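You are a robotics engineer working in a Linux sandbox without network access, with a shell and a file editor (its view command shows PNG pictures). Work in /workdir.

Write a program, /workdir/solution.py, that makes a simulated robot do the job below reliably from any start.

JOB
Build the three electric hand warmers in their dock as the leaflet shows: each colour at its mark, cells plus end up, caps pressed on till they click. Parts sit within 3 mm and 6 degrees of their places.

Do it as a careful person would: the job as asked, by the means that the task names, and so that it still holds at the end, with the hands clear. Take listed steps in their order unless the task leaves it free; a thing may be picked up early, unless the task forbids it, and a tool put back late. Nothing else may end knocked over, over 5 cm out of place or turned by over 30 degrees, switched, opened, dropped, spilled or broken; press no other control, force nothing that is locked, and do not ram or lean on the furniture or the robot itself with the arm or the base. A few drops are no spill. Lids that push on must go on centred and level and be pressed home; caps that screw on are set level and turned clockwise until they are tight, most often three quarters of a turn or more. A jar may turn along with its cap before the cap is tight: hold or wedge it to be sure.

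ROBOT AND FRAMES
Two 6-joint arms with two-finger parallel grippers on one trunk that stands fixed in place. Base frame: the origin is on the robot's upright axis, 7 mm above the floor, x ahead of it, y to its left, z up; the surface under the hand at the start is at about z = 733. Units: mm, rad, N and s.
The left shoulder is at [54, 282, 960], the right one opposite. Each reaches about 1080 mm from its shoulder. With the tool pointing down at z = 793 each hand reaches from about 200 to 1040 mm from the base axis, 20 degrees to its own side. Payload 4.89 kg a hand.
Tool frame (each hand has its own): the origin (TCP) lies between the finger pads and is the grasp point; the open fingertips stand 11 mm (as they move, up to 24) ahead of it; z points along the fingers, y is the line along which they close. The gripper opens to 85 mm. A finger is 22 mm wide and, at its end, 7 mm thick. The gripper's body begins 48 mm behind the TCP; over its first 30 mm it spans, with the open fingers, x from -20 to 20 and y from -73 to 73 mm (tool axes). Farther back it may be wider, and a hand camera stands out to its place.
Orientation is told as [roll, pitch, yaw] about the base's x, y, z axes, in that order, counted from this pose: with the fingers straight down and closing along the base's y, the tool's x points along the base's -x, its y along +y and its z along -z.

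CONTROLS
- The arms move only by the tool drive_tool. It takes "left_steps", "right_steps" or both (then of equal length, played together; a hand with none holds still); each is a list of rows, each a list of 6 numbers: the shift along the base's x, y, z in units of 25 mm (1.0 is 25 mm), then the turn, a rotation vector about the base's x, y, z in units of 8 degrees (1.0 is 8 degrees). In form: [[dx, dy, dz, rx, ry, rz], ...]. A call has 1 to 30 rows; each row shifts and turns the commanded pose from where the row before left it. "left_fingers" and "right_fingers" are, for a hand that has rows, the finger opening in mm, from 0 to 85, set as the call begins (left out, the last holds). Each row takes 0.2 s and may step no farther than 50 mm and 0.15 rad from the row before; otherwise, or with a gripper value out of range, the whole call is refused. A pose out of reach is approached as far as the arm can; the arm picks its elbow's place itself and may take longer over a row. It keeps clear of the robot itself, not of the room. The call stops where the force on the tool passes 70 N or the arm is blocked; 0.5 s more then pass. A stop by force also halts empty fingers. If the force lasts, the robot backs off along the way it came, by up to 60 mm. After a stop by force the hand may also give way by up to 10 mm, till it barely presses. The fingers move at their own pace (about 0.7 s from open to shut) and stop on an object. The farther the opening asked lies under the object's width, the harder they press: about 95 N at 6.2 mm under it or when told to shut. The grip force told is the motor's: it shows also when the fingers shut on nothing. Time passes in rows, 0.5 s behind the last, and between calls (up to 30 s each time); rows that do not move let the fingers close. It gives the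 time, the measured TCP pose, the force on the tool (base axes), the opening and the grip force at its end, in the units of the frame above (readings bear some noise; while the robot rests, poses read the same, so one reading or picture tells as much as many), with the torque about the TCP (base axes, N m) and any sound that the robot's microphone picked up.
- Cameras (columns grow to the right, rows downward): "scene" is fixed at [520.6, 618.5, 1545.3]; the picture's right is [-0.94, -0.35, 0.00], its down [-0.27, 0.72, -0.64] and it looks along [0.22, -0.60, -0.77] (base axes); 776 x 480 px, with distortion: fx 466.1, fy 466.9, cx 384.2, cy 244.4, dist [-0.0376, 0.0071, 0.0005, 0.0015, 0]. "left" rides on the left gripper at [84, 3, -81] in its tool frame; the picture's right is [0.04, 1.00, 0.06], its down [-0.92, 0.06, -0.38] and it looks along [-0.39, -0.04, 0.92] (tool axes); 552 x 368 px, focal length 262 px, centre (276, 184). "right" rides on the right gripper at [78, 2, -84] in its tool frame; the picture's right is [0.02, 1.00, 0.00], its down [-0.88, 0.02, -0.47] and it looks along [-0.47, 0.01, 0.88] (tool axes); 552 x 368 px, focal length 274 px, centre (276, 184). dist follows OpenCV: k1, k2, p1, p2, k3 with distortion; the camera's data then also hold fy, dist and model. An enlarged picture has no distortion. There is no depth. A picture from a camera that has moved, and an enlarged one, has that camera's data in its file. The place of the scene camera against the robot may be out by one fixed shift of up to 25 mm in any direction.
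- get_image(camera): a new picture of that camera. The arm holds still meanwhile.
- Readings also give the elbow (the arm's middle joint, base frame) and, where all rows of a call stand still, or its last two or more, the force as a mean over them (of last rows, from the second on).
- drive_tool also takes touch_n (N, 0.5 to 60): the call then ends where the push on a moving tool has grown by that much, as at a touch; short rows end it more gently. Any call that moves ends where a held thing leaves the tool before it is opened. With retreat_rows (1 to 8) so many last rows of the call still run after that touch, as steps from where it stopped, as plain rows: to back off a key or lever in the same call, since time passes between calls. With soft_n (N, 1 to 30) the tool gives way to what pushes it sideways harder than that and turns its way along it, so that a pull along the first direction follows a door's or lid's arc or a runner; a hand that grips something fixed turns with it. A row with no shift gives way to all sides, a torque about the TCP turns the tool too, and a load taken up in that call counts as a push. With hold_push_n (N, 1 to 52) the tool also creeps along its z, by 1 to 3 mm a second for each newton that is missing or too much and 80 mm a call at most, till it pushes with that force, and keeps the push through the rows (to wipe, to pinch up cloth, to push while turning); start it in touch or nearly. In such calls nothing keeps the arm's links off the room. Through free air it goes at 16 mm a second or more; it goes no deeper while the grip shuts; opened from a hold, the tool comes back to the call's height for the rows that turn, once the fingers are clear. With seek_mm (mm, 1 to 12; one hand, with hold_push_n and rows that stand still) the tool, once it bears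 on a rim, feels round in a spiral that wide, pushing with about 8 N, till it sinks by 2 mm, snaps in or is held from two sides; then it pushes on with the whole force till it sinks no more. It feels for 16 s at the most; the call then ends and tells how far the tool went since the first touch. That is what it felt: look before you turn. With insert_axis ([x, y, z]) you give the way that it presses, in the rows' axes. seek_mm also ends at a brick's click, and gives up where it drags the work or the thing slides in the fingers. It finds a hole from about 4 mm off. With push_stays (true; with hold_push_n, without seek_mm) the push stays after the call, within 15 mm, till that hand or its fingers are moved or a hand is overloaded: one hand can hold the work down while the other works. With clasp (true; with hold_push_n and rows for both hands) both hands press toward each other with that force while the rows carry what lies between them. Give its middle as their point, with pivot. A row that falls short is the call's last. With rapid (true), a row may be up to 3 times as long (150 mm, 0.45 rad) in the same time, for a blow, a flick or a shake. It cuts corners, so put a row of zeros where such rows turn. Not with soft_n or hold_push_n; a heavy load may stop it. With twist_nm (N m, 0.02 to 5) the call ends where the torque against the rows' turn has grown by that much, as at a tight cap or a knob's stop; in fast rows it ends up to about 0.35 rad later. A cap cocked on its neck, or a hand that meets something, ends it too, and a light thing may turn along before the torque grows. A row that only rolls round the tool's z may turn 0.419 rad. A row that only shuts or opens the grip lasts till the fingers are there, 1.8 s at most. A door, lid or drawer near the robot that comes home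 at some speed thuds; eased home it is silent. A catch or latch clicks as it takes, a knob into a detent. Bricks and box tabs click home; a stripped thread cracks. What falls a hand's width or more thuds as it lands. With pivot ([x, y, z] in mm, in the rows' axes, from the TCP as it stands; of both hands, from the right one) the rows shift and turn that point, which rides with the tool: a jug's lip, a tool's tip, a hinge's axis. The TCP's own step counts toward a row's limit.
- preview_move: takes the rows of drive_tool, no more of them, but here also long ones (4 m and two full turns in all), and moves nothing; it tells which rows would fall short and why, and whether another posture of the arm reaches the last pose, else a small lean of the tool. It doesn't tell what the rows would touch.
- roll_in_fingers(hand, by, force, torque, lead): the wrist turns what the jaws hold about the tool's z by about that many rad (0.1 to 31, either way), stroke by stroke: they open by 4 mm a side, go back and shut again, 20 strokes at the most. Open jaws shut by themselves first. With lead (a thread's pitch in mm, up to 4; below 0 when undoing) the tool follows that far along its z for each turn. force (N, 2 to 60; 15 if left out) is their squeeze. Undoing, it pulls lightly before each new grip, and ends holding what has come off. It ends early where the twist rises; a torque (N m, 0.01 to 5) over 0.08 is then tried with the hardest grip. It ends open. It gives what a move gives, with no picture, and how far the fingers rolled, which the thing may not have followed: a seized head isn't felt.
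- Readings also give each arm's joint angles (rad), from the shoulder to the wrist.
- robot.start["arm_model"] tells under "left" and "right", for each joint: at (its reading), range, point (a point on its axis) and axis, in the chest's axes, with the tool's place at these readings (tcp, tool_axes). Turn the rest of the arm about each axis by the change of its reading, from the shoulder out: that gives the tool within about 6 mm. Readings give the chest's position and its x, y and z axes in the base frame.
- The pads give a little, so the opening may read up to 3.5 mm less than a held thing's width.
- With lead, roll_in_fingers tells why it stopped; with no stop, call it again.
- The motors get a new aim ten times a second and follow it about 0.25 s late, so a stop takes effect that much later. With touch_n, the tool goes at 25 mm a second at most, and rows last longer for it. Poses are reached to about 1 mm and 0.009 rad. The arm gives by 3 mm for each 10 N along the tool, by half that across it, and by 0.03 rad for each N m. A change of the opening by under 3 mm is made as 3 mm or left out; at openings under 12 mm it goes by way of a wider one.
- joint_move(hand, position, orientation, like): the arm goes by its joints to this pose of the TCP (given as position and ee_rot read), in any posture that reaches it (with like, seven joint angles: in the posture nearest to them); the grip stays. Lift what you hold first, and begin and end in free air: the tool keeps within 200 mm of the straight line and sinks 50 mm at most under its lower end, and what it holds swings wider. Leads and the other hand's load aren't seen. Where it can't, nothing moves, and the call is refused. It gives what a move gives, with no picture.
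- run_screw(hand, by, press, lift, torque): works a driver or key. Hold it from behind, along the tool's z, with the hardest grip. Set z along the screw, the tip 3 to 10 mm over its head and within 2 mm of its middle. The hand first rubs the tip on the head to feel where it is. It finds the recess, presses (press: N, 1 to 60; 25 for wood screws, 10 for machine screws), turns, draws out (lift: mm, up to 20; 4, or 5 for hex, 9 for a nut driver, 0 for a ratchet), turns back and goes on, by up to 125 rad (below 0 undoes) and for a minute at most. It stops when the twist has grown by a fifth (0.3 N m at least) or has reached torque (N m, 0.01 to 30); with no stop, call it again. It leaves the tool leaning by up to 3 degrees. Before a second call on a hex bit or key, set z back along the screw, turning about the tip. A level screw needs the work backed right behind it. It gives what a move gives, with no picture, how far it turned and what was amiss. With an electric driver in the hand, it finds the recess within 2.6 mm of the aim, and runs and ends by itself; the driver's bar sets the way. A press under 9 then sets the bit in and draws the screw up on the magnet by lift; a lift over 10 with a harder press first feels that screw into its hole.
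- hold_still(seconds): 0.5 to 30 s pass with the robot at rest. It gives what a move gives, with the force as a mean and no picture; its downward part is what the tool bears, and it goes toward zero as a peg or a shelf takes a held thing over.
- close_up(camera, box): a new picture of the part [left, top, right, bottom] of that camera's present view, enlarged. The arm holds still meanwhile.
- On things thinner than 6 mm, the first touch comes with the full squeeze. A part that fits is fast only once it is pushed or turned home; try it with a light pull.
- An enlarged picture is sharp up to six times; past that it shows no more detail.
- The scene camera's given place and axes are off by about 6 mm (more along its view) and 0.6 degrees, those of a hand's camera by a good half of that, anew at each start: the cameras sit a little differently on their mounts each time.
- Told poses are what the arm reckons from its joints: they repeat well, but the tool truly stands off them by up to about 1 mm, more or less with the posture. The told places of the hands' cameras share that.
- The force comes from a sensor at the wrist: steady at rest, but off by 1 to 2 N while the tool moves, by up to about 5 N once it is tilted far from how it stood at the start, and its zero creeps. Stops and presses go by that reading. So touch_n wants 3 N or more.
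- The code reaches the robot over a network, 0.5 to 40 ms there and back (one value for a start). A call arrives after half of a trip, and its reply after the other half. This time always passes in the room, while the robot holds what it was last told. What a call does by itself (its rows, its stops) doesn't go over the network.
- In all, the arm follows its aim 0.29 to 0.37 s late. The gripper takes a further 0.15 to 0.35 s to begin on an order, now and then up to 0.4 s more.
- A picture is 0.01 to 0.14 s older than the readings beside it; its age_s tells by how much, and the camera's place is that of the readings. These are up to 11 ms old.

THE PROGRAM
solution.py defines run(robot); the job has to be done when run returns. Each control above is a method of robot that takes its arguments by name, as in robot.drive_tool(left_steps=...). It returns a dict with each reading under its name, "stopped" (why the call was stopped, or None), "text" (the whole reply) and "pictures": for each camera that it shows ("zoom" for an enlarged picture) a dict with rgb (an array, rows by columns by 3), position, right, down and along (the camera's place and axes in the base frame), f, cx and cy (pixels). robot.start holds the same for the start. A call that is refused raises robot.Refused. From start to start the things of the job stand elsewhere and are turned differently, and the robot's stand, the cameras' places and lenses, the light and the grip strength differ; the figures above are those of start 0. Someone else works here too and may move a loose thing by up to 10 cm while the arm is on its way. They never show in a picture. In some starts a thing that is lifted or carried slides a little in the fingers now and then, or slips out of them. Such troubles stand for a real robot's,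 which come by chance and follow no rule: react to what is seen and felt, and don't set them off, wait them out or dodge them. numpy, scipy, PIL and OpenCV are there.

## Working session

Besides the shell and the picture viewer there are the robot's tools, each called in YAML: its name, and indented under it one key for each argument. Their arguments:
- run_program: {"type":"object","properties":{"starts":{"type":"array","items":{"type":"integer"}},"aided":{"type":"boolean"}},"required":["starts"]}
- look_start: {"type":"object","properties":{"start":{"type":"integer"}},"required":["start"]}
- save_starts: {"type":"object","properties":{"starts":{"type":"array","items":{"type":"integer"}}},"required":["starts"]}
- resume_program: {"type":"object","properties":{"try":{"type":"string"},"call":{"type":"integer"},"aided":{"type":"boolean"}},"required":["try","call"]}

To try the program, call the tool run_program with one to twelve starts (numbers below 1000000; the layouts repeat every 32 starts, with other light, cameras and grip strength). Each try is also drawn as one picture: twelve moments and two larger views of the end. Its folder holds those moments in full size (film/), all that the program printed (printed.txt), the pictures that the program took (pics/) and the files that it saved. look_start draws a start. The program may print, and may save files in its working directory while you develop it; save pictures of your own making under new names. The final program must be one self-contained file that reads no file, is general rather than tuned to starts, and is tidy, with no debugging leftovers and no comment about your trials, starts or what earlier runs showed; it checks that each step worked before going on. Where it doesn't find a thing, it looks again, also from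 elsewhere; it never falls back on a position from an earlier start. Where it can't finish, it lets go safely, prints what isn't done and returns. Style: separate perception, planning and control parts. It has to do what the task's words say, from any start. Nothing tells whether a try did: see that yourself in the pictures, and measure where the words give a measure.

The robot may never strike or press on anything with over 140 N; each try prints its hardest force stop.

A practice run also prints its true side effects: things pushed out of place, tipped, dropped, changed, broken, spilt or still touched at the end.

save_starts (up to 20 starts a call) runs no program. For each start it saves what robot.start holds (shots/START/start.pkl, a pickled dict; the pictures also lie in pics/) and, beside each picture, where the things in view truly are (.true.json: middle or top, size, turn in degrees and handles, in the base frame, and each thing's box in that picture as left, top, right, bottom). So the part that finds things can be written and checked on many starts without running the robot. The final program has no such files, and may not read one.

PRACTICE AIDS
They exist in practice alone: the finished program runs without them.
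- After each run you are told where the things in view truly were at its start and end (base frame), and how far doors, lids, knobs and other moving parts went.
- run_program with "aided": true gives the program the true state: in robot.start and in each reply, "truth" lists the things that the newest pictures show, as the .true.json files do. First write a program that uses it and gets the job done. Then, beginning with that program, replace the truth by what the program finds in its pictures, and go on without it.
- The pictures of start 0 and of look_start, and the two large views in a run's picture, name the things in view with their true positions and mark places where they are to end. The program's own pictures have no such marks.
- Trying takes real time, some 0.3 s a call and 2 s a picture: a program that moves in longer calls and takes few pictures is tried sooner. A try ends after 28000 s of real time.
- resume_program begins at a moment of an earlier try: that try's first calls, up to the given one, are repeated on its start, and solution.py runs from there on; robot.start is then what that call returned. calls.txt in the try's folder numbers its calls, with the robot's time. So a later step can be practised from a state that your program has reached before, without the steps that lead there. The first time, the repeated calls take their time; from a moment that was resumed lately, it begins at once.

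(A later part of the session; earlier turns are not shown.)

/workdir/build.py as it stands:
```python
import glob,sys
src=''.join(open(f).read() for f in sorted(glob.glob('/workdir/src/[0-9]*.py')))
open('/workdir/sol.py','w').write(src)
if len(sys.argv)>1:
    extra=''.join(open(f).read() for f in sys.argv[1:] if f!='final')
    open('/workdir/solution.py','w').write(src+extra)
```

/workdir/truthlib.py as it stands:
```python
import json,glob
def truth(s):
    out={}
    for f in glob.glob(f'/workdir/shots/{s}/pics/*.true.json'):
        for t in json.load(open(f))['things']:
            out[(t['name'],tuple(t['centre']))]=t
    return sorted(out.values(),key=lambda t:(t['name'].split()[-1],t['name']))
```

```bash
cd /workdir && cat src/7_plan.py src/8_control.py
```

```text
# ======================================================================================
# Planning: what the arms reach and what they must keep clear of
# ======================================================================================

SHOULDER = np.array([60.0, 420.0, 960.0])  # where the left arm's first two axes meet
UPPER_ARM, FOREARM, WRIST_OFFSET, WRIST_LINK, HAND_LENGTH = 425.0, 392.0, 134.0, 100.0, 242.0
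ARM_RADIUS = 60.0
MOST_STRETCH = 806.0
MOST_ROLL = 155.0
MOST_LEAN = 52.0


def parking_pose(side):
    return shift(400, 470 * SIDES[side], 1080) @ FINGERS_DOWN


class Posture:
    """How an arm stands for each of an array of tool poses."""

    def __init__(self, side, tools):
        self.side, self.tools = side, tools
        shoulder = SHOULDER * [1, SIDES[side], 1]
        axis = tools[:, :3, 2]
        wrist = tools[:, :3, 3] - HAND_LENGTH * axis
        x, y, _ = (wrist - shoulder).T
        bearing = np.arctan2(y, x) + SIDES[side] * np.arcsin((WRIST_OFFSET / np.hypot(x, y)).clip(0, 1))
        self.ahead = np.c_[np.cos(bearing), np.sin(bearing), 0 * bearing]
        link = unit(np.cross(axis, np.cross(UP, self.ahead)))
        knee = wrist - WRIST_LINK * link
        out, up = ((knee - shoulder) * self.ahead).sum(1), knee[:, 2] - shoulder[2]
        self.bearing = np.degrees(bearing)
        self.stretch = np.hypot(out, up)
        self.roll = np.degrees(np.arctan2((np.cross(axis, link) * tools[:, :3, 0]).sum(1), -(link * tools[:, :3, 0]).sum(1)))
        self.lean = np.degrees(np.arccos(-axis[:, 2].clip(-1, 1)))

        cosine = (UPPER_ARM ** 2 + self.stretch ** 2 - FOREARM ** 2) / (2 * UPPER_ARM * self.stretch)
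        rise = (np.arctan2(up, out) + np.arccos(cosine.clip(-1, 1)))[:, None]
        elbow = shoulder + UPPER_ARM * (np.cos(rise) * self.ahead + np.sin(rise) * UP)
        cuff = shoulder + out[:, None] * self.ahead + up[:, None] * UP
        forearm = [cuff + share * (elbow - cuff) for share in np.linspace(0, 1, 7)]
        self.spine = np.stack([wrist + 45 * axis, wrist, (wrist + knee) / 2, knee, (knee + cuff) / 2, *forearm], 1)

    def strain(self):
        """A cost for each pose: infinite where the arm cannot go, or would come near the other one."""
        other = parking_pose(self.side)[:2, 3] * [1, -1]
        apart = np.minimum(np.linalg.norm(self.tools[:, :2, 3] - other, axis=1),
                           np.linalg.norm(self.spine[:, 1, :2] - other, axis=1))
        possible = (self.stretch < MOST_STRETCH) & (np.abs(self.roll) < MOST_ROLL) & (self.lean < MOST_LEAN) & (apart > 280)
        cost = (self.lean / 25) ** 2 + 0.4 * (self.roll / MOST_ROLL) ** 2 + ramp(self.stretch, 780, MOST_STRETCH)
        return np.where(possible, cost, np.inf)


def within_reach(side, tools):
    """The poses, each drawn toward the shoulder as far as it takes to reach it."""
    tools = np.array(tools)
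    for _ in range(6):
        posture = Posture(side, tools)
        tools[:, :3, 3] -= posture.ahead * (posture.stretch - MOST_STRETCH).clip(0)[:, None]
    return tools


def box_surface(low, high, gap):
    axes = [np.linspace(a, b, int(np.ceil((b - a) / gap)) + 1) for a, b in zip(low, high)]
    points = np.stack(np.meshgrid(*axes), -1).reshape(-1, 3)
    return points[((points == low) | (points == high))[:, :2].any(1) | (points[:, 2] == high[2])]


@functools.lru_cache
def hand_points(opening):
    """Points all over the hand and its camera in the tool frame, with some room to spare behind the fingers."""
    fittings = [((30, -24, -125), (104, 24, -74)), ((-62, -24, -125), (-30, 24, -78))]
    clouds = []
    for low, high in gripper_boxes(opening) + fittings:
        spare = 0 if high[2] > -40 else 5
        clouds.append(box_surface(np.subtract(low, spare), np.add(high, spare), 14 if spare else 5.5))
    return np.vstack(clouds)


def carried(tools, points):
    """Points of the tool frame, for each of an array of tool poses."""
    tools = tools.astype(np.float32)
    return points.astype(np.float32) @ tools[:, :3, :3].transpose(0, 2, 1) + tools[:, None, :3, 3]


class Terrain:
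    """The bench as a relief: what is above it can also be reached straight from above."""

    # Room kept beside and under the hand, and what it costs to have less.
    MARGINS = ((10, 2.5, 0.5), (4, 2.5, 1.5), (2, 2.0, 4.0), (0, 1.5, np.inf))

    def __init__(self, bench, but=None):
        self.grid = Grid(*WORKSPACE, 2)
        self.widened = {0: bench.relief(self.grid, bench.outlines(but))}

    def intrusion(self, points, margin):
        """How deep each set of points dips into the relief when that is widened by the margin."""
        if margin not in self.widened:
            rounds = int(np.ceil(margin / 10))
            self.widened[margin] = cv2.dilate(self.widened[0], disc(margin / rounds / self.grid.step), iterations=rounds)
        return (self.widened[margin][self.grid.cells(points)] - points[..., 2]).max(-1)

    def crowding(self, tools, opening):
        """A cost for each tool pose: the closer the hand comes to things, the higher."""
        points = carried(tools, hand_points(round(opening)))
        cost, close = np.zeros(len(tools)), np.arange(len(tools))
        for beside, under, price in self.MARGINS:
            close = close[self.intrusion(points[close], beside) > -under]
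            cost[close] = price
        return cost

    def costs(self, tools, opening, rise=80):
        """For each arm, what it costs to come down to each of the tool poses."""
        costs = {}
        for side in SIDES:
            posture = Posture(side, tools)
            cost = np.maximum(posture.strain(), Posture(side, shift(z=rise) @ tools).strain())
            costs[side] = np.where(self.intrusion(posture.spine, ARM_RADIUS) > -ARM_RADIUS, np.inf, cost)
        wanted = np.isfinite(np.minimum(*costs.values())) & (np.abs(tools[:, 2, 1]) < 0.5)
        crowding = np.full(len(tools), np.inf)
        crowding[wanted] = self.crowding(tools[wanted], opening)
        return {side: cost + crowding for side, cost in costs.items()}

    def path(self, side, start, goal, opening, load=np.zeros((0, 3))):
        """Tool poses that lead up from the start, over everything on the way, and down to the goal."""
        ends = np.array([np.r_[pose[:3, 3], swing_and_yaw(side, pose)] for pose in (start, goal)])
        change = ends[1] - ends[0]
        count = int(max(np.linalg.norm(change[:3]) / 40, np.linalg.norm(change[3:]) / 7)) + 2
        tools = [shift(*row[:3]) @ turn(*row[3:5]) @ turn(z=row[5]) @ FINGERS_DOWN for row in np.linspace(*ends, count)]
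        points = np.vstack([hand_points(round(opening)), load])
        for _ in range(3):
            tools = within_reach(side, tools)
            lift = np.maximum(self.intrusion(carried(tools, points), 20) + 15,
                              self.intrusion(Posture(side, tools).spine, ARM_RADIUS + 10) + ARM_RADIUS)
            needed = np.maximum(ndimage.maximum_filter1d(tools[:, 2, 3] + lift, 3), tools[:, 2, 3])
            tools[:, 2, 3] = np.minimum(np.maximum.accumulate(needed), np.maximum.accumulate(needed[::-1])[::-1])
        above = [shift(z=np.clip(near[2, 3] - pose[2, 3], 0, 60)) @ pose for pose, near in ((start, tools[0]), (goal, tools[-1]))]
        return [above[0], *tools, above[1], goal]


def swing_and_yaw(side, tool):
    """A tool orientation as a swing about x and y after a yaw, counted the way that the wrist can turn."""
    swing = unit(np.cross(-UP, tool[:3, 2])) * angle_between(-UP, tool[:3, 2])
    bearing = Posture(side, tool[None]).bearing[0]
    return swing[0], swing[1], bearing + wrapped(heading(-(turn(*-swing) @ tool)[:3, 0]) - bearing)


# ======================================================================================
# Planning: grasps, moves and places to look from
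# ======================================================================================

FINGER_GAP = 8.0  # by so much the open fingers are wider than the part
# The flat of each kind that the pads may take: half its length along x and y, and its lower and upper end.
FLATS = {"core": (19, 8.5, 16, 63.7), "shell": (18, 7.5, 0, 44), "cap": (18, 7.5, 0, 32), "cell": (0, 0, 1.4, 62.3),
         "bridge": (19, 8.5, 0, 9.9)}
# A cell is let go this far above its seat at most, so that the fingers can hold it lower down.
SLACK = {"cell": 8.0}


class Grasps:
    """The ways to take one kind of part, as tool poses in its frame.

    The array `tools` is indexed by grip and by the turns about the part's axis that leave it
    the same; `widths` and `costs` are indexed by grip.
    """

    def __init__(self, kind, shape, scale):
        half_x, half_y, low, high = np.multiply(FLATS[kind], scale)
        self.spins = np.array([turn(z=angle) for angle in range(0, 360, 15 if kind == "cell" else 180)])
        size = np.ptp(max(shape.solids, key=lambda points: np.ptp(points[:, 2])), axis=0)
        faces = [(0, size[1], half_x)] + [(90, size[0], half_y)] * (kind != "cell")
        tools, self.widths, self.costs = [], [], []
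        for quarter, width, half in faces:
            flat = np.array([(x, 0, z) for x in np.linspace(-half, half, 9) for z in np.arange(low + 0.25, high, 0.5)])
            pinches = [(x, high - down, lead) for x in ((0, -9, 9) if half > 12 else (0,))
                       for down, lead in ((3, 1), (4, 3), (6, 5), (9, 0), (9, 7), (13, 2), (13, 11)) if high - down > low + 2]
            for (x, z, lead), tilt in itertools.product(pinches, (0, 8, 16, 24, 32, 40, 45, 50, 135)):
                for sign in (1, -1) if tilt else (1,):
                    tool = shift(x, 0, z) @ turn(y=sign * tilt) @ FINGERS_DOWN @ shift(z=lead - fingertip(width))
                    cost = self.looseness(flat, tool, width) + 0.5 * (x != 0) + 0.3 * (quarter != 0)
                    tool = turn(z=quarter) @ tool
                    if np.isfinite(cost) and self.fits(shape, tool, width):
                        tools.append(self.spins @ tool)
                        self.widths.append(width)
                        self.costs.append(cost)
        self.tools, self.widths, self.costs = np.array(tools), np.array(self.widths), np.array(self.costs)

    @staticmethod
    def looseness(flat, tool, width):
        """A cost that grows as less of the flat lies under the pad."""
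        x, _, z = apply(inverse(tool), flat).T
        touched = flat[(np.abs(x) < PAD_WIDTH / 2) & (z < fingertip(width)) & (z > fingertip(width) - PAD_LENGTH)]
        if not len(touched):
            return np.inf
        depth = 0.5 * len(touched) / min(9, 9 * PAD_WIDTH / (np.ptp(flat[:, 0]) + 1e-6))
        return 15 / depth if depth > 3 else np.inf

    @staticmethod
    def fits(shape, tool, width):
        """Whether the part keeps clear of the palm."""
        x, _, z = apply(inverse(tool), box_surface(shape.low, shape.high, 8)).T
        return not ((np.abs(x) < 24) & (z < fingertip(width) - 48)).any()

    def costs_at(self, terrain, pose):
        """For each arm, the cost of each grip and turn on a part in this pose."""
        costs = {side: np.zeros(self.tools.shape[:2]) for side in SIDES}
        for width in np.unique(self.widths):
            chosen = self.widths == width
            for side, cost in terrain.costs((pose @ self.tools[chosen]).reshape(-1, 4, 4), width + FINGER_GAP).items():
                costs[side][chosen] = cost.reshape(-1, len(self.spins))
        return costs

    def best(self, taking, leaving):
        """The cheapest way to serve both ends: its cost, arm, grasp and width."""
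        totals = {side: taking[side] + (leaving[side].min(1) + self.costs)[:, None] for side in SIDES}
        side = min(SIDES, key=lambda side: totals[side].min())
        grip, spin = np.unravel_index(totals[side].argmin(), totals[side].shape)
        return totals[side].min(), side, self.tools[grip, spin], self.widths[grip]


@dataclass
class Move:
    """Taking a part and bringing it to a seat, or else to a pose on the table where it can be taken better."""
    cost: float
    side: str
    grasp: np.ndarray
    width: float
    part: Part
    seat: Seat = None
    spot: np.ndarray = None


class Planner:
    DETOUR = 3.0  # the cost of setting a part down on the way

    def __init__(self, bench):
        self.bench = bench
        self.grasps = {kind: Grasps(kind, shape, bench.scale) for kind, shape in bench.shapes.items()}

    def release_pose(self, seat):
        return shift(z=SLACK.get(seat.kind, 0.0)) @ self.bench.part_at(seat).pose

    def next_move(self, kind):
        """The best move toward filling the open seats of this kind, or None."""
        grasps, seats = self.grasps[kind], self.bench.open_seats(kind)
        parts = [part for part in self.bench.loose if part.kind == kind]
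        if not parts:
            return None
        terrain = Terrain(self.bench)
        taking = [grasps.costs_at(Terrain(self.bench, but=part), part.pose) for part in parts]
        leaving = [grasps.costs_at(terrain, self.release_pose(seat)) for seat in seats]
        moves = [[Move(*grasps.best(take, leave), part, seat) for seat, leave in zip(seats, leaving)]
                 for part, take in zip(parts, taking)]
        table = [[min(move.cost, 50) + 1000 * (not move.seat.takes(move.part)) for move in row] for row in moves]
        for row, column in sorted(zip(*linear_sum_assignment(table)), key=lambda pair: table[pair[0]][pair[1]]):
            move = moves[row][column]
            if move.cost > 2.5 * self.DETOUR:
                move = min([move, *self.detours(move.part, taking[row], leaving[column])], key=lambda move: move.cost)
            if np.isfinite(move.cost):
                return move
        return None

    def detours(self, part, taking, leaving):
        """Moves that set the part down on the table, upright if it can be, costed all the way to its seat."""
        grasps, terrain = self.grasps[part.kind], Terrain(self.bench, but=part)
        rests = ("broad side", "narrow side") if part.pose[2, 2] < -0.5 else ("upright",)
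        for place, rest in itertools.product(self.free_places(part), rests):
            for yaw in (0,) if (part.kind, rest) == ("cell", "upright") else range(0, RESTS[rest][1], 45):
                spot = shift(*place, self.bench.table) @ turn(z=yaw) @ resting(part.shape, rest)
                there = grasps.costs_at(terrain, spot)
                move = Move(*grasps.best(taking, there), part, spot=spot)
                onward = grasps.best(there, leaving)[0]
                move.cost += self.DETOUR + (onward if part.upright else min(onward, 20))
                yield move

    def free_places(self, part, count=3):
        """Roomy places on the bare table, near the part and the dock."""
        grid = self.bench.grid
        free = self.bench.bare & (self.bench.relief(grid, self.bench.outlines(but=part)) < self.bench.table + 1)
        room = ndimage.distance_transform_edt(free) * grid.step
        places, room = grid.places(*np.nonzero(room > 50)), room[room > 50]
        wanted = (self.bench.dock[:2, 3] + part.middle[:2]) / 2 * [0, 0.6] + [640, 0]
        worth = np.minimum(room, 100) - 0.25 * np.linalg.norm(places - wanted, axis=1)
        for _ in range(count):
            if len(places):
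                best = places[worth.argmax()]
                yield best
                apart = np.linalg.norm(places - best, axis=1) > 110
                places, worth = places[apart], worth[apart]

    def setting_down(self, side, part, hold, goal, width):
        """The turn of the goal about the part's axis that suits this hold best, or None."""
        spins = self.grasps[part.kind].spins
        costs = Terrain(self.bench).costs(goal @ spins @ inverse(hold), width + FINGER_GAP)[side]
        return spins[costs.argmin()] if np.isfinite(costs.min()) else None

    def pressing(self, point, opening, yaws):
        """The arm and tool pose that put the fingertips' lower edge on the point, or None."""
        tools = np.array([shift(*point) @ turn(z=yaw) @ turn(y=tilt) @ FINGERS_DOWN for yaw in yaws for tilt in range(-36, 37, 6)])
        corners = carried(tools, pad_shape(opening).corners)
        lowest = corners[..., 2] < corners[..., 2].min(1, keepdims=True) + 0.01
        tools[:, :3, 3] += point - (corners * lowest[..., None]).sum(1) / lowest.sum(1, keepdims=True)
        costs = Terrain(self.bench).costs(shift(z=4) @ tools, opening, rise=30)
        side = min(SIDES, key=lambda side: costs[side].min())
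        return (side, tools[costs[side].argmin()]) if np.isfinite(costs[side].min()) else None


LOOKING_HEIGHT = WORK_LEVEL + 280


def survey_poses(side, trays):
    """Where one arm looks from to cover its half of the workplace, which the trays mark out."""
    middles = sorted((tray.mean(0) for tray in trays), key=lambda middle: middle[1])
    frame = shift(*np.mean([middles[0], middles[-1]], 0), LOOKING_HEIGHT) @ turn(z=heading(middles[-1] - middles[0]) - 90)
    stations = [(-230, 420, 0), (-230, 250, 0), (-230, 80, 0), (-90, 80, 0), (-90, 250, 0), (-90, 420, 0),
                (50, 420, 0), (50, 250, 0), (50, 80, 0), (50, 150, -130), (50, 290, -130), (20, 400, -110)]
    return within_reach(side, [frame @ shift(x, y * SIDES[side]) @ turn(z=yaw * SIDES[side]) @ FINGERS_DOWN
                               for x, y, yaw in stations])


def inspection_poses(place):
    """The arm that is nearer to a place, and three poses from which it sees the place from different sides."""
    side = "left" if place[1] > 0 else "right"
    frame = shift(*place[:2], LOOKING_HEIGHT) @ turn(z=heading(place - SHOULDER * [1, SIDES[side], 1]))
    return side, within_reach(side, [frame @ shift(x, y) @ turn(-y / 10, tilt) @ FINGERS_DOWN
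                                     for x, y, tilt in ((-60, 110, -12), (70, 0, -6), (-60, -110, -12))])


# ======================================================================================
# Control
# ======================================================================================

class Setback(Exception):
    """A step did not work out; the workplace has to be looked over before going on."""


class Arm:
    """One arm with its gripper and camera."""

    SQUEEZE = 4.0  # the fingers are told to close this far under a part's width

    def __init__(self, robot, side):
        self.robot, self.side = robot, side
        self.snaps = 0
        self.read(robot.start)
        self.aim = self.pose
        self.camera = Camera(robot.start["pictures"][side], self.pose)

    def read(self, reply):
        self.pose = shift(*reply[f"{self.side}_position"])
        self.pose[:3, :3] = Rotation.from_euler("xyz", reply[f"{self.side}_ee_rot"]).as_matrix() @ FINGERS_DOWN[:3, :3]
        self.force = np.array(reply[f"{self.side}_contact_force"], float)
        self.opening = reply[f"{self.side}_opening"]
        self.holding = reply[f"{self.side}_finger_force"] > 6
        self.snaps += any(line.startswith("heard") and ("snap" in line or "click" in line) for line in reply["text"].splitlines())

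    def follow(self, poses, pace=48.0, fingers=None, **options):
        """Drives through the poses, `pace` mm a row at most; tells whether it got to the end."""
        rows, aims = [], [self.aim]
        for pose in poses:
            start = aims[-1]
            step = np.r_[pose[:3, 3] - start[:3, 3], as_vector(pose @ inverse(start))[3:]]
            count = int(np.ceil(max(np.linalg.norm(step[:3]) / pace, np.linalg.norm(step[3:]) / 8.4) - 1e-6))
            for share in np.arange(1, count + 1) / max(count, 1):
                rows.append((step / count / [25, 25, 25, 8, 8, 8]).tolist())
                aims.append(placed(turn(*share * step[3:]) @ start, start[:3, 3] + share * step[:3]))
        rows.append([0.0] * 6)
        if fingers is not None:
            options[f"{self.side}_fingers"] = float(np.clip(fingers, 0, FULL_OPENING))
        for first in range(0, len(rows), 30):
            reply = self.robot.drive_tool(**{f"{self.side}_steps": rows[first:first + 30]}, **options)
            self.read(reply)
            if reply["stopped"]:
                self.aim = self.pose
                return False
        # The arm keeps its own aim; it can differ from the reading only by the arm's small steps.
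        limit = np.repeat([0.6, 0.3], 3)
        self.aim = self.pose @ nudge(as_vector(inverse(self.pose) @ aims[-1]).clip(-limit, limit))
        return True

    def rise(self, height, pace=20.0):
        return self.follow([shift(z=height) @ self.aim], pace)

    def feel_to(self, pose, force):
        """Goes slowly to the pose, but stops at a touch; tells whether it got there."""
        return self.follow([pose], pace=5.0, touch_n=force)

    def set_fingers(self, opening):
        self.follow([], fingers=opening)

    def look(self):
        return View(self.robot.get_image(camera=self.side)["pictures"][self.side], self.camera, self.opening)

    def look_at(self, point, radius):
        """An enlarged view of a ball of this radius round the point."""
        x, y, depth = apply(inverse(self.pose @ self.camera.mount), point)
        frame = self.camera.frame
        half = frame / 2 * np.clip(2 * radius * self.camera.focal / depth / frame[1], 1 / 6, 1)
        middle = np.clip(self.camera.centre + self.camera.focal * np.array([x, y]) / depth, half, frame - half)
        box = np.rint([*(middle - half), *(middle + half)]).astype(int).tolist()
        return View(self.robot.close_up(camera=self.side, box=box)["pictures"]["zoom"], self.camera, self.opening)
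```

```bash
cd /workdir && cat src/9_job.py dbg.py mont.py
```

```text
# ======================================================================================
# The job
# ======================================================================================

class Job:
    MOST_SETBACKS = 12
    MOST_PRESS = 62.0

    def __init__(self, robot):
        self.robot = robot
        self.arms = {side: Arm(robot, side) for side in SIDES}
        self.bench = self.planner = None
        self.load = None  # the part in the hand, with its pose in the tool frame

    # ---- getting about ----

    def travel(self, arm, goal, fingers=None):
        """Brings the arm to a pose in free air, with the other arm out of the way."""
        for other in self.arms.values():
            if other is not arm:
                self.park(other)
        self.cross(arm, goal, fingers)

    def park(self, arm):
        if np.linalg.norm((arm.pose - parking_pose(arm.side))[:3, 3]) > 10:
            self.cross(arm, parking_pose(arm.side))

    def cross(self, arm, goal, fingers=None):
        poses = [goal]
        if self.bench:
            load = apply(self.load.pose, box_surface(self.load.shape.low, self.load.shape.high, 10)) if self.load else np.zeros((0, 3))
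            poses = Terrain(self.bench).path(arm.side, arm.aim, goal, max(arm.opening, fingers or 0), load)
        if not arm.follow(poses, fingers=fingers):
            raise Setback(f"the {arm.side} arm was stopped on its way")

    # ---- looking ----

    def locate_trays(self):
        for arm in self.arms.values():
            self.park(arm)
        picture = self.robot.get_image(camera="scene")["pictures"]["scene"]
        views = [View(picture, Camera(picture, np.eye(4)))]
        for x, y in ((560, 280), (680, 120), (680, 440)):
            for side, arm in self.arms.items():
                self.travel(arm, shift(x, y * SIDES[side], 1120) @ turn(y=-10) @ FINGERS_DOWN)
                views.append(arm.look())
            trays = find_trays(views, WORK_LEVEL + TRAY_RIM)
            if len(trays) >= 2:
                return trays
        raise Setback("the trays are not to be seen")

    def survey(self):
        """Looks the whole workplace over and brings the bench up to date."""
        trays = self.bench.trays if self.bench and len(self.bench.trays) >= 2 else self.locate_trays()
        overview = []
        for side, arm in reversed(self.arms.items()):
            for pose in survey_poses(side, trays):
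                self.travel(arm, pose, FULL_OPENING)
                overview.append(arm.look())
        self.locate_dock(overview)
        candidates = self.bench.find_candidates(overview)
        close_views = self.inspect([part.middle for part in self.bench.shortlist(candidates, 0.36, spare=1)])
        self.bench.take_stock(candidates, overview, close_views)

    def locate_dock(self, overview):
        if self.bench and self.bench.follow_dock(best_views(overview, self.bench.dock[:3, 3]), [3, 3, 0.3, 0, 0, 1]):
            return
        found = find_dock(overview)
        if found is None:
            raise Setback("the dock is not to be seen")
        dock, scale = calibrate(overview, *found)
        if self.bench:
            self.bench.dock = dock
        else:
            self.bench = Bench(overview, dock, scale)
            self.planner = Planner(self.bench)

    def inspect(self, places):
        """Enlarged views of all the places, each from several sides."""
        places, views = np.array(sorted(places, key=lambda place: -place[1])), []
        while len(places):
            group = np.linalg.norm(places - places[0], axis=1) < 300
            side, poses = inspection_poses((places[group].min(0) + places[group].max(0)) / 2)
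            for pose in poses:
                self.travel(self.arms[side], pose, FULL_OPENING)
                left = places[group]
                while len(left):
                    near = np.linalg.norm(left - left[0], axis=1) < 75
                    views.append(self.arms[side].look_at((left[near].min(0) + left[near].max(0)) / 2, 75))
                    left = left[~near]
            places = places[~group]
        return views

    # ---- taking and placing ----

    def take(self, arm, move):
        """Looks at the part from close above, and takes hold of it."""
        part, tool = move.part, move.part.pose @ move.grasp
        tips = apply(tool, pad_shape(move.width).corners)[:, 2].min()
        rise = np.vstack(part.solids)[:, 2].max() - tips
        way = unit(UP - tool[:3, 1] * tool[2, 1])
        self.travel(arm, shift(*way * (rise + 25)) @ tool, move.width + FINGER_GAP)
        view = arm.look_at(part.middle, 48)
        seen = refit(part, [view], [2, 2, 0.7, 1, 1, 3], self.bench.blockers(but=part))
        if seen.merit < 0.5 or np.linalg.norm(seen.middle - part.middle) > 5:
            raise Setback(f"the {part} is no longer where it was")
        tool = seen.pose @ move.grasp
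        arm.follow([shift(*way * (rise + 6)) @ tool], pace=12.0)
        if not arm.feel_to(tool, 6) and np.linalg.norm((arm.pose - tool)[:3, 3]) > 2:
            raise Setback(f"the fingers met something on their way to the {part}")
        hold = inverse(arm.pose) @ seen.pose
        arm.set_fingers(move.width - arm.SQUEEZE)
        if not arm.holding or abs(arm.opening - move.width) > 3.5:
            arm.set_fingers(max(arm.opening, move.width) + FINGER_GAP)
            raise Setback(f"the fingers did not get the {part}")
        self.bench.loose.remove(part)
        slip = apply(hold @ move.grasp, [0, 0, fingertip(move.width)]) - [0, 0, fingertip(move.width)]
        self.load = replace(part, pose=shift(slip[0], 0, slip[2]) @ inverse(move.grasp))

    def check_hold(self, arm, view):
        """Measures how the part sits between the fingers, where it may have slid or swung."""
        if not arm.holding:
            raise Setback(f"the {self.load} slipped out of the fingers")
        held = replace(self.load, pose=view.tool @ self.load.pose)
        pinch = view.tool @ shift(z=fingertip(arm.opening) - 6)
        seen = refit(held, [view], [1, 0.3, 1, 0.3, 1.5, 0.3], frame=pinch, reaches=(4, 2, 1))
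        if seen.merit < 0.8:
            slid = refit(held, [view], [5, 0.3, 6, 0.3, 10, 0.3], frame=pinch, reaches=(16, 8, 4, 2, 1))
            seen = slid if slid.merit > seen.merit + 0.05 else seen
        if seen.merit < 0.4:
            raise Setback(f"the {self.load} does not sit in the fingers as it should")
        self.load.pose = inverse(view.tool) @ seen.pose

    def bring(self, arm, goal, height):
        """Carries the part to some height above the goal; gives the goal's turn that it is lined up with."""
        spin = self.planner.setting_down(arm.side, self.load, self.load.pose, goal, arm.opening)
        if spin is None:
            raise Setback(f"the {self.load} cannot be set down as it is held")
        self.travel(arm, shift(z=height) @ goal @ spin @ inverse(self.load.pose))
        return spin

    def let_go(self, arm):
        top = np.vstack(replace(self.load, pose=arm.pose @ self.load.pose).solids)[:, 2].max()
        arm.set_fingers(arm.opening + FINGER_GAP)
        self.load = None
        arm.rise(top + 25 - apply(arm.pose, pad_shape(arm.opening).corners)[:, 2].min())

    def set_down(self, arm, spot):
        """Stands the part on the table."""
        spot = spot @ self.bring(arm, spot, 20)
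        self.check_hold(arm, arm.look_at(apply(arm.pose, self.load.middle), 45))
        tool = spot @ inverse(self.load.pose)
        arm.follow([shift(z=6) @ tool], pace=10.0)
        arm.feel_to(shift(z=-1) @ tool, 4)
        part = replace(self.load, pose=spot)
        self.let_go(arm)
        part = refit(part, [arm.look_at(part.middle, 48)], [2, 2, 0.7, 0.5, 0.5, 3])
        if part.merit < 0.5:
            raise Setback(f"the {part} did not stay where it was set down")
        self.bench.loose.append(part)

    def insert(self, arm, seat):
        """Lines the part up with its seat by sight and lowers it in by feel."""
        bench, entry = self.bench, ENTRY[seat.kind] * self.bench.scale
        spin = self.bring(arm, self.planner.release_pose(seat), entry + 16 - SLACK.get(seat.kind, 0))
        for x, y in ((0, 0), (0, 0), (1.5, 0), (-1.5, 0), (0, 1.5), (0, -1.5)):
            view = arm.look_at(apply(arm.pose, self.load.middle), 55)
            self.check_hold(arm, view)
            held = replace(self.load, pose=view.tool @ self.load.pose)
            if not bench.follow_dock([view], [2, 2, 0.3, 0, 0, 0.5], held):
                raise Setback("the dock is no longer where it was")
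            home = bench.part_at(seat).pose @ shift(x, y) @ spin @ inverse(self.load.pose)
            arm.follow([shift(z=entry + 5) @ home], pace=10.0)
            room = -Terrain(bench).intrusion(apply(home, hand_points(round(arm.opening))), 0)
            lowest = max(-1.0, 1.0 - room)
            arm.feel_to(shift(z=lowest) @ home, 7)
            if not arm.holding:
                raise Setback(f"the {self.load} slipped out of the fingers")
            if arm.pose[2, 3] - home[2, 3] < max(min(entry - 5, 12), lowest + 2):
                return self.let_go(arm)
            arm.follow([placed(arm.aim, np.r_[arm.aim[:2, 3], home[2, 3] + entry + 16])], pace=10.0)
        raise Setback(f"the {self.load} does not go into its place")

    def standing_proud(self, arm, seat):
        """How far above its seat the part is seen to sit; None if it is not seen there."""
        part = self.bench.part_at(seat)
        top = apply(part.pose, [0, 0, part.shape.high[2]])
        around = [self.bench.part_at(other).box for other in self.bench.seats
                  if other.filled and (other.warmer != seat.warmer or seat.kind == "cell")]
        seen = refit(part, [arm.look_at(top - 8 * UP, 42)], [0.7, 0.7, 3, 1, 1, 1], self.bench.blockers()[:1] + around)
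        offset = seen.middle - part.middle
        if seen.merit < 0.5 or np.linalg.norm(offset[:2]) > 3 or angle_between(seen.pose[:3, 2], UP) > 6:
            return None
        return offset[2]

    def press(self, seat, proud, force):
        """Presses on the middle of a part's top with the fingertips, until it snaps or the force is reached."""
        part = self.bench.part_at(seat)
        opening = {"shell": part.shape.size[1] - 9, "cap": 12.0}.get(seat.kind, 0.0)
        yaws = heading(part.pose[:3, 0]) + np.arange(0, 360, 180 if seat.kind == "shell" else 15)
        plan = self.planner.pressing(apply(part.pose, [0, 0, part.shape.high[2] + proud]), opening, yaws)
        if plan is None:
            raise Setback(f"the {seat} cannot be reached from above")
        arm, tool = self.arms[plan[0]], plan[1]
        self.travel(arm, shift(z=18) @ tool, opening)
        arm.follow([shift(z=5) @ tool], pace=10.0)
        snaps, unloaded = arm.snaps, arm.force[2]
        arm.feel_to(shift(z=-8) @ tool, 5)
        for _ in range(20):
            if arm.snaps > snaps or arm.force[2] - unloaded > force - 3:
                break
            arm.rise(-np.clip((force - arm.force[2] + unloaded) / 3, 1, 3.5), pace=2.0)
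        arm.follow([shift(z=(arm.force[2] - unloaded) / 2 + 25) @ arm.aim], pace=12.0)
        return arm

    def finish_seat(self, arm, seat, snaps):
        """Sees that the part is home, pressing it where it is not; a cap also has to be heard to click."""
        for _ in range(3):
            proud = self.standing_proud(arm, seat)
            if proud is None:
                raise Setback(f"the {seat} is not in its place")
            clicked = sum(arm.snaps for arm in self.arms.values()) > snaps
            seat.filled = True
            if proud < 1.8 and (clicked or seat.kind != "cap"):
                return
            arm = self.press(seat, proud, self.MOST_PRESS if seat.kind == "cap" else 25)
            seat.filled = False
        raise Setback(f"the {seat} does not go home")

    def advance(self, kind):
        move = self.planner.next_move(kind)
        if move is None:
            raise Setback(f"no {kind} is to be found where it can be taken")
        arm = self.arms[move.side]
        self.take(arm, move)
        if move.seat is None:
            self.set_down(arm, move.spot)
        else:
            snaps = sum(arm.snaps for arm in self.arms.values())
            self.insert(arm, move.seat)
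            self.finish_seat(arm, move.seat, snaps)

    # ---- the whole ----

    def withdraw(self):
        """Puts down what is still held and takes both hands away."""
        for arm in self.arms.values():
            if self.load and not any(arm.holding for arm in self.arms.values()):
                self.load = None
            self.park(arm)

    def build(self):
        for _ in range(self.MOST_SETBACKS):
            try:
                self.survey()
                for kind in STEPS:
                    while self.bench.open_seats(kind):
                        self.advance(kind)
                return self.withdraw()
            except Setback as setback:
                print(f"Setback: {setback}.")
                self.withdraw()


def run(robot):
    job = Job(robot)
    job.build()
    left = [str(seat) for seat in job.bench.seats if not seat.filled] if job.bench else ["everything"]
    print("Not done: " + ", ".join(left) + "." if left else "All three warmers are built.")
import subprocess,sys,pickle,time
subprocess.run([sys.executable,'/workdir/build.py'])
sys.path.insert(0,'/workdir')
from sol import *
import sol
from mont import montage
np.set_printoptions(precision=2,suppress=True,linewidth=170)
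def tool_of(e):
    T=np.eye(4); T[:3,:3]=e['R']; T[:3,3]=e['pos']; return T
def load(path):
    D=pickle.load(open(path,'rb')); S=D[0] if isinstance(D,tuple) else D
    cams={}
    for e in S:
        if e['side'] not in cams: cams[e['side']]=Camera(e['pic'],tool_of(e))
    V=[View(e['pic'],cams[e['side']],e['op']) for e in S]
    return V,cams,D
def draw(view,items,z=1,blockers=(),crop=None):
    im=cv2.resize(view.rgb[...,::-1],None,fx=z,fy=z,interpolation=cv2.INTER_CUBIC)
    for shape,pose in items:
        e=find_edges(shape,pose,view,4,blockers)
        if not len(e.points): continue
        ok=(e.strength*ramp(np.abs(e.offset),3,1.5)).max(1)
        for p,o in zip(view.project(e.points),ok):
            cv2.circle(im,tuple(np.round(((p+.5)*z-.5)*16).astype(int)),12,(0,255,255) if o>.5 else (0,0,255),-1,cv2.LINE_AA,4)
    if crop is not None:
        c=view.project(crop[0])*z; r=crop[1]*z*view.focal/np.linalg.norm(view.eye-crop[0])
        im=cv2.getRectSubPix(im,(int(3*r),int(2*r)),(float(c[0]),float(c[1])))
    return im
from truthlib import truth
def cal(st):
    V,cams,D=load(f'runs/008_start{st}/S.pkl'); P,s,M=pickle.load(open('tmp/cal.pkl','rb'))[st]
    for k in cams: cams[k].mount=M[k]
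    return V,cams,D,P,s
def kind_of(t): return t['name'].split()[-1]
def colour_of(t): c=t['name'].split()[0]; return c if c in COLOURS else None
import sys,cv2,numpy as np
def montage(files,out,cols=2,w=776,h=517):
    ims=[]
    for f in files:
        a=cv2.imread(f) if isinstance(f,str) else f
        s=min(w/a.shape[1],h/a.shape[0]); a=cv2.resize(a,None,fx=s,fy=s,interpolation=cv2.INTER_CUBIC if s>1 else cv2.INTER_AREA)
        b=np.zeros((h,w,3),np.uint8); b[:a.shape[0],:a.shape[1]]=a[:h,:w]
        if isinstance(f,str): cv2.putText(b,f.split('/')[-1][:-4],(3,14),0,0.5,(0,255,255),1)
        ims.append(b)
    while len(ims)%cols: ims.append(np.zeros((h,w,3),np.uint8))
    cv2.imwrite(out,np.vstack([np.hstack(ims[i:i+cols]) for i in range(0,len(ims),cols)]))
if __name__=='__main__':
    cols=int(sys.argv[2]); w=int(sys.argv[3])
    montage(sys.argv[4:],sys.argv[1],cols,w,w*2//3)
```

View /workdir/start0/pics/000_scene.png

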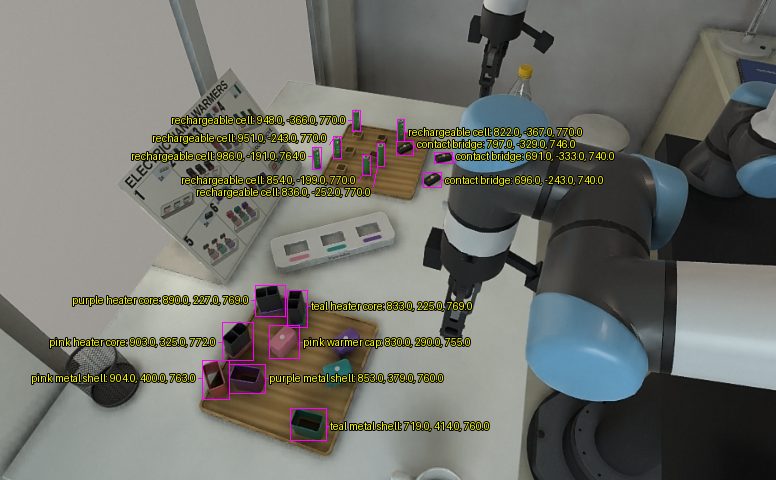

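```bash
cd /workdir && python3 build.py dev.py && python3 -c "import solution"
```

```text
(no output)
```

run_program:
  starts: [0]

```text
start 0: the program ran to its end; ended at 1343 s after 1130 calls; force stops 0; side effects: cell on the floor; cell on the floor; cell on the floor; picture: runs/009_start0/film.png
truly, at the start (base frame, mm): pink heater core middle [903.0, 325.0, 772.0], turned 75.0 degrees; pink metal shell middle [904.0, 400.0, 763.0], turned -44.0 degrees; rechargeable cell middle [986.0, -191.0, 764.0], turned -7.0 degrees; rechargeable cell middle [951.0, -243.0, 770.0], turned -25.0 degrees; contact bridge middle [696.0, -243.0, 740.0], turned -119.0 degrees; teal heater core middle [833.0, 225.0, 769.0], turned -72.0 degrees; teal metal shell middle [719.0, 414.0, 760.0], turned 5.0 degrees; rechargeable cell middle [948.0, -366.0, 770.0], turned -173.0 degrees; rechargeable cell middle [854.0, -199.0, 770.0], turned 37.0 degrees; contact bridge middle [691.0, -333.0, 740.0], turned 39.0 degrees; purple heater core middle [890.0, 227.0, 769.0], turned 34.0 degrees; purple metal shell middle [853.0, 379.0, 760.0], turned 11.0 degrees; rechargeable cell middle [836.0, -252.0, 770.0], turned 92.0 degrees; rechargeable cell middle [822.0, -367.0, 770.0], turned -13.0 degrees; contact bridge middle [797.0, -329.0, 746.0], turned -123.0 degrees; pink warmer cap middle [830.0, 290.0, 755.0], turned -106.0 degrees
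truly, at the end (base frame, mm): pink heater core middle [907.0, 82.0, 777.0], turned -142.0 degrees; pink metal shell middle [907.0, 82.0, 781.0], turned -142.0 degrees; rechargeable cell middle [852.0, 37.0, 791.0], turned -1.0 degrees; rechargeable cell middle [836.0, 25.0, 791.0], turned -11.0 degrees; contact bridge middle [696.0, -243.0, 740.0], turned -119.0 degrees; teal heater core middle [844.0, 31.0, 777.0], turned 39.0 degrees; teal metal shell middle [844.0, 31.0, 781.0], turned 39.0 degrees; rechargeable cell middle [303.0, -997.0, 2.0], turned -36.0 degrees; contact bridge middle [691.0, -333.0, 740.0], turned 39.0 degrees; purple heater core middle [781.0, -19.0, 777.0], turned 39.0 degrees; purple metal shell middle [781.0, -19.0, 781.0], turned 39.0 degrees; rechargeable cell middle [789.0, -13.0, 791.0], turned 112.0 degrees; rechargeable cell middle [558.0, -464.0, 2.0], turned -93.0 degrees; contact bridge middle [797.0, -329.0, 746.0], turned -123.0 degrees; pink warmer cap middle [830.0, 290.0, 755.0], turned -106.0 degrees; teal warmer cap middle [711.0, 312.0, 755.0], turned 41.0 degrees
243 Setback: the cell does not sit in the fingers as it should.
389 Setback: the cell does not sit in the fingers as it should.
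502 Setback: the cell does not sit in the fingers as it should.
619 Setback: no cell is to be found where it can be taken.
708 Setback: no cell is to be found where it can be taken.
798 Setback: no cell is to be found where it can be taken.
888 Setback: no cell is to be found where it can be taken.
978 Setback: no cell is to be found where it can be taken.
1068 Setback: no cell is to be found where it can be taken.
1157 Setback: no cell is to be found where it can be taken.
1247 Setback: no cell is to be found where it can be taken.
1337 Setback: no cell is to be found where it can be taken.
1343 Not done: cell of the pink warmer, cell of the pink warmer, cell of the purple warmer, bridge of the pink warmer, bridge of the teal warmer, bridge of the purple warmer, cap of the pink warmer, cap of the teal warmer, cap of the purple warmer.
calls 1131 pics 581
```

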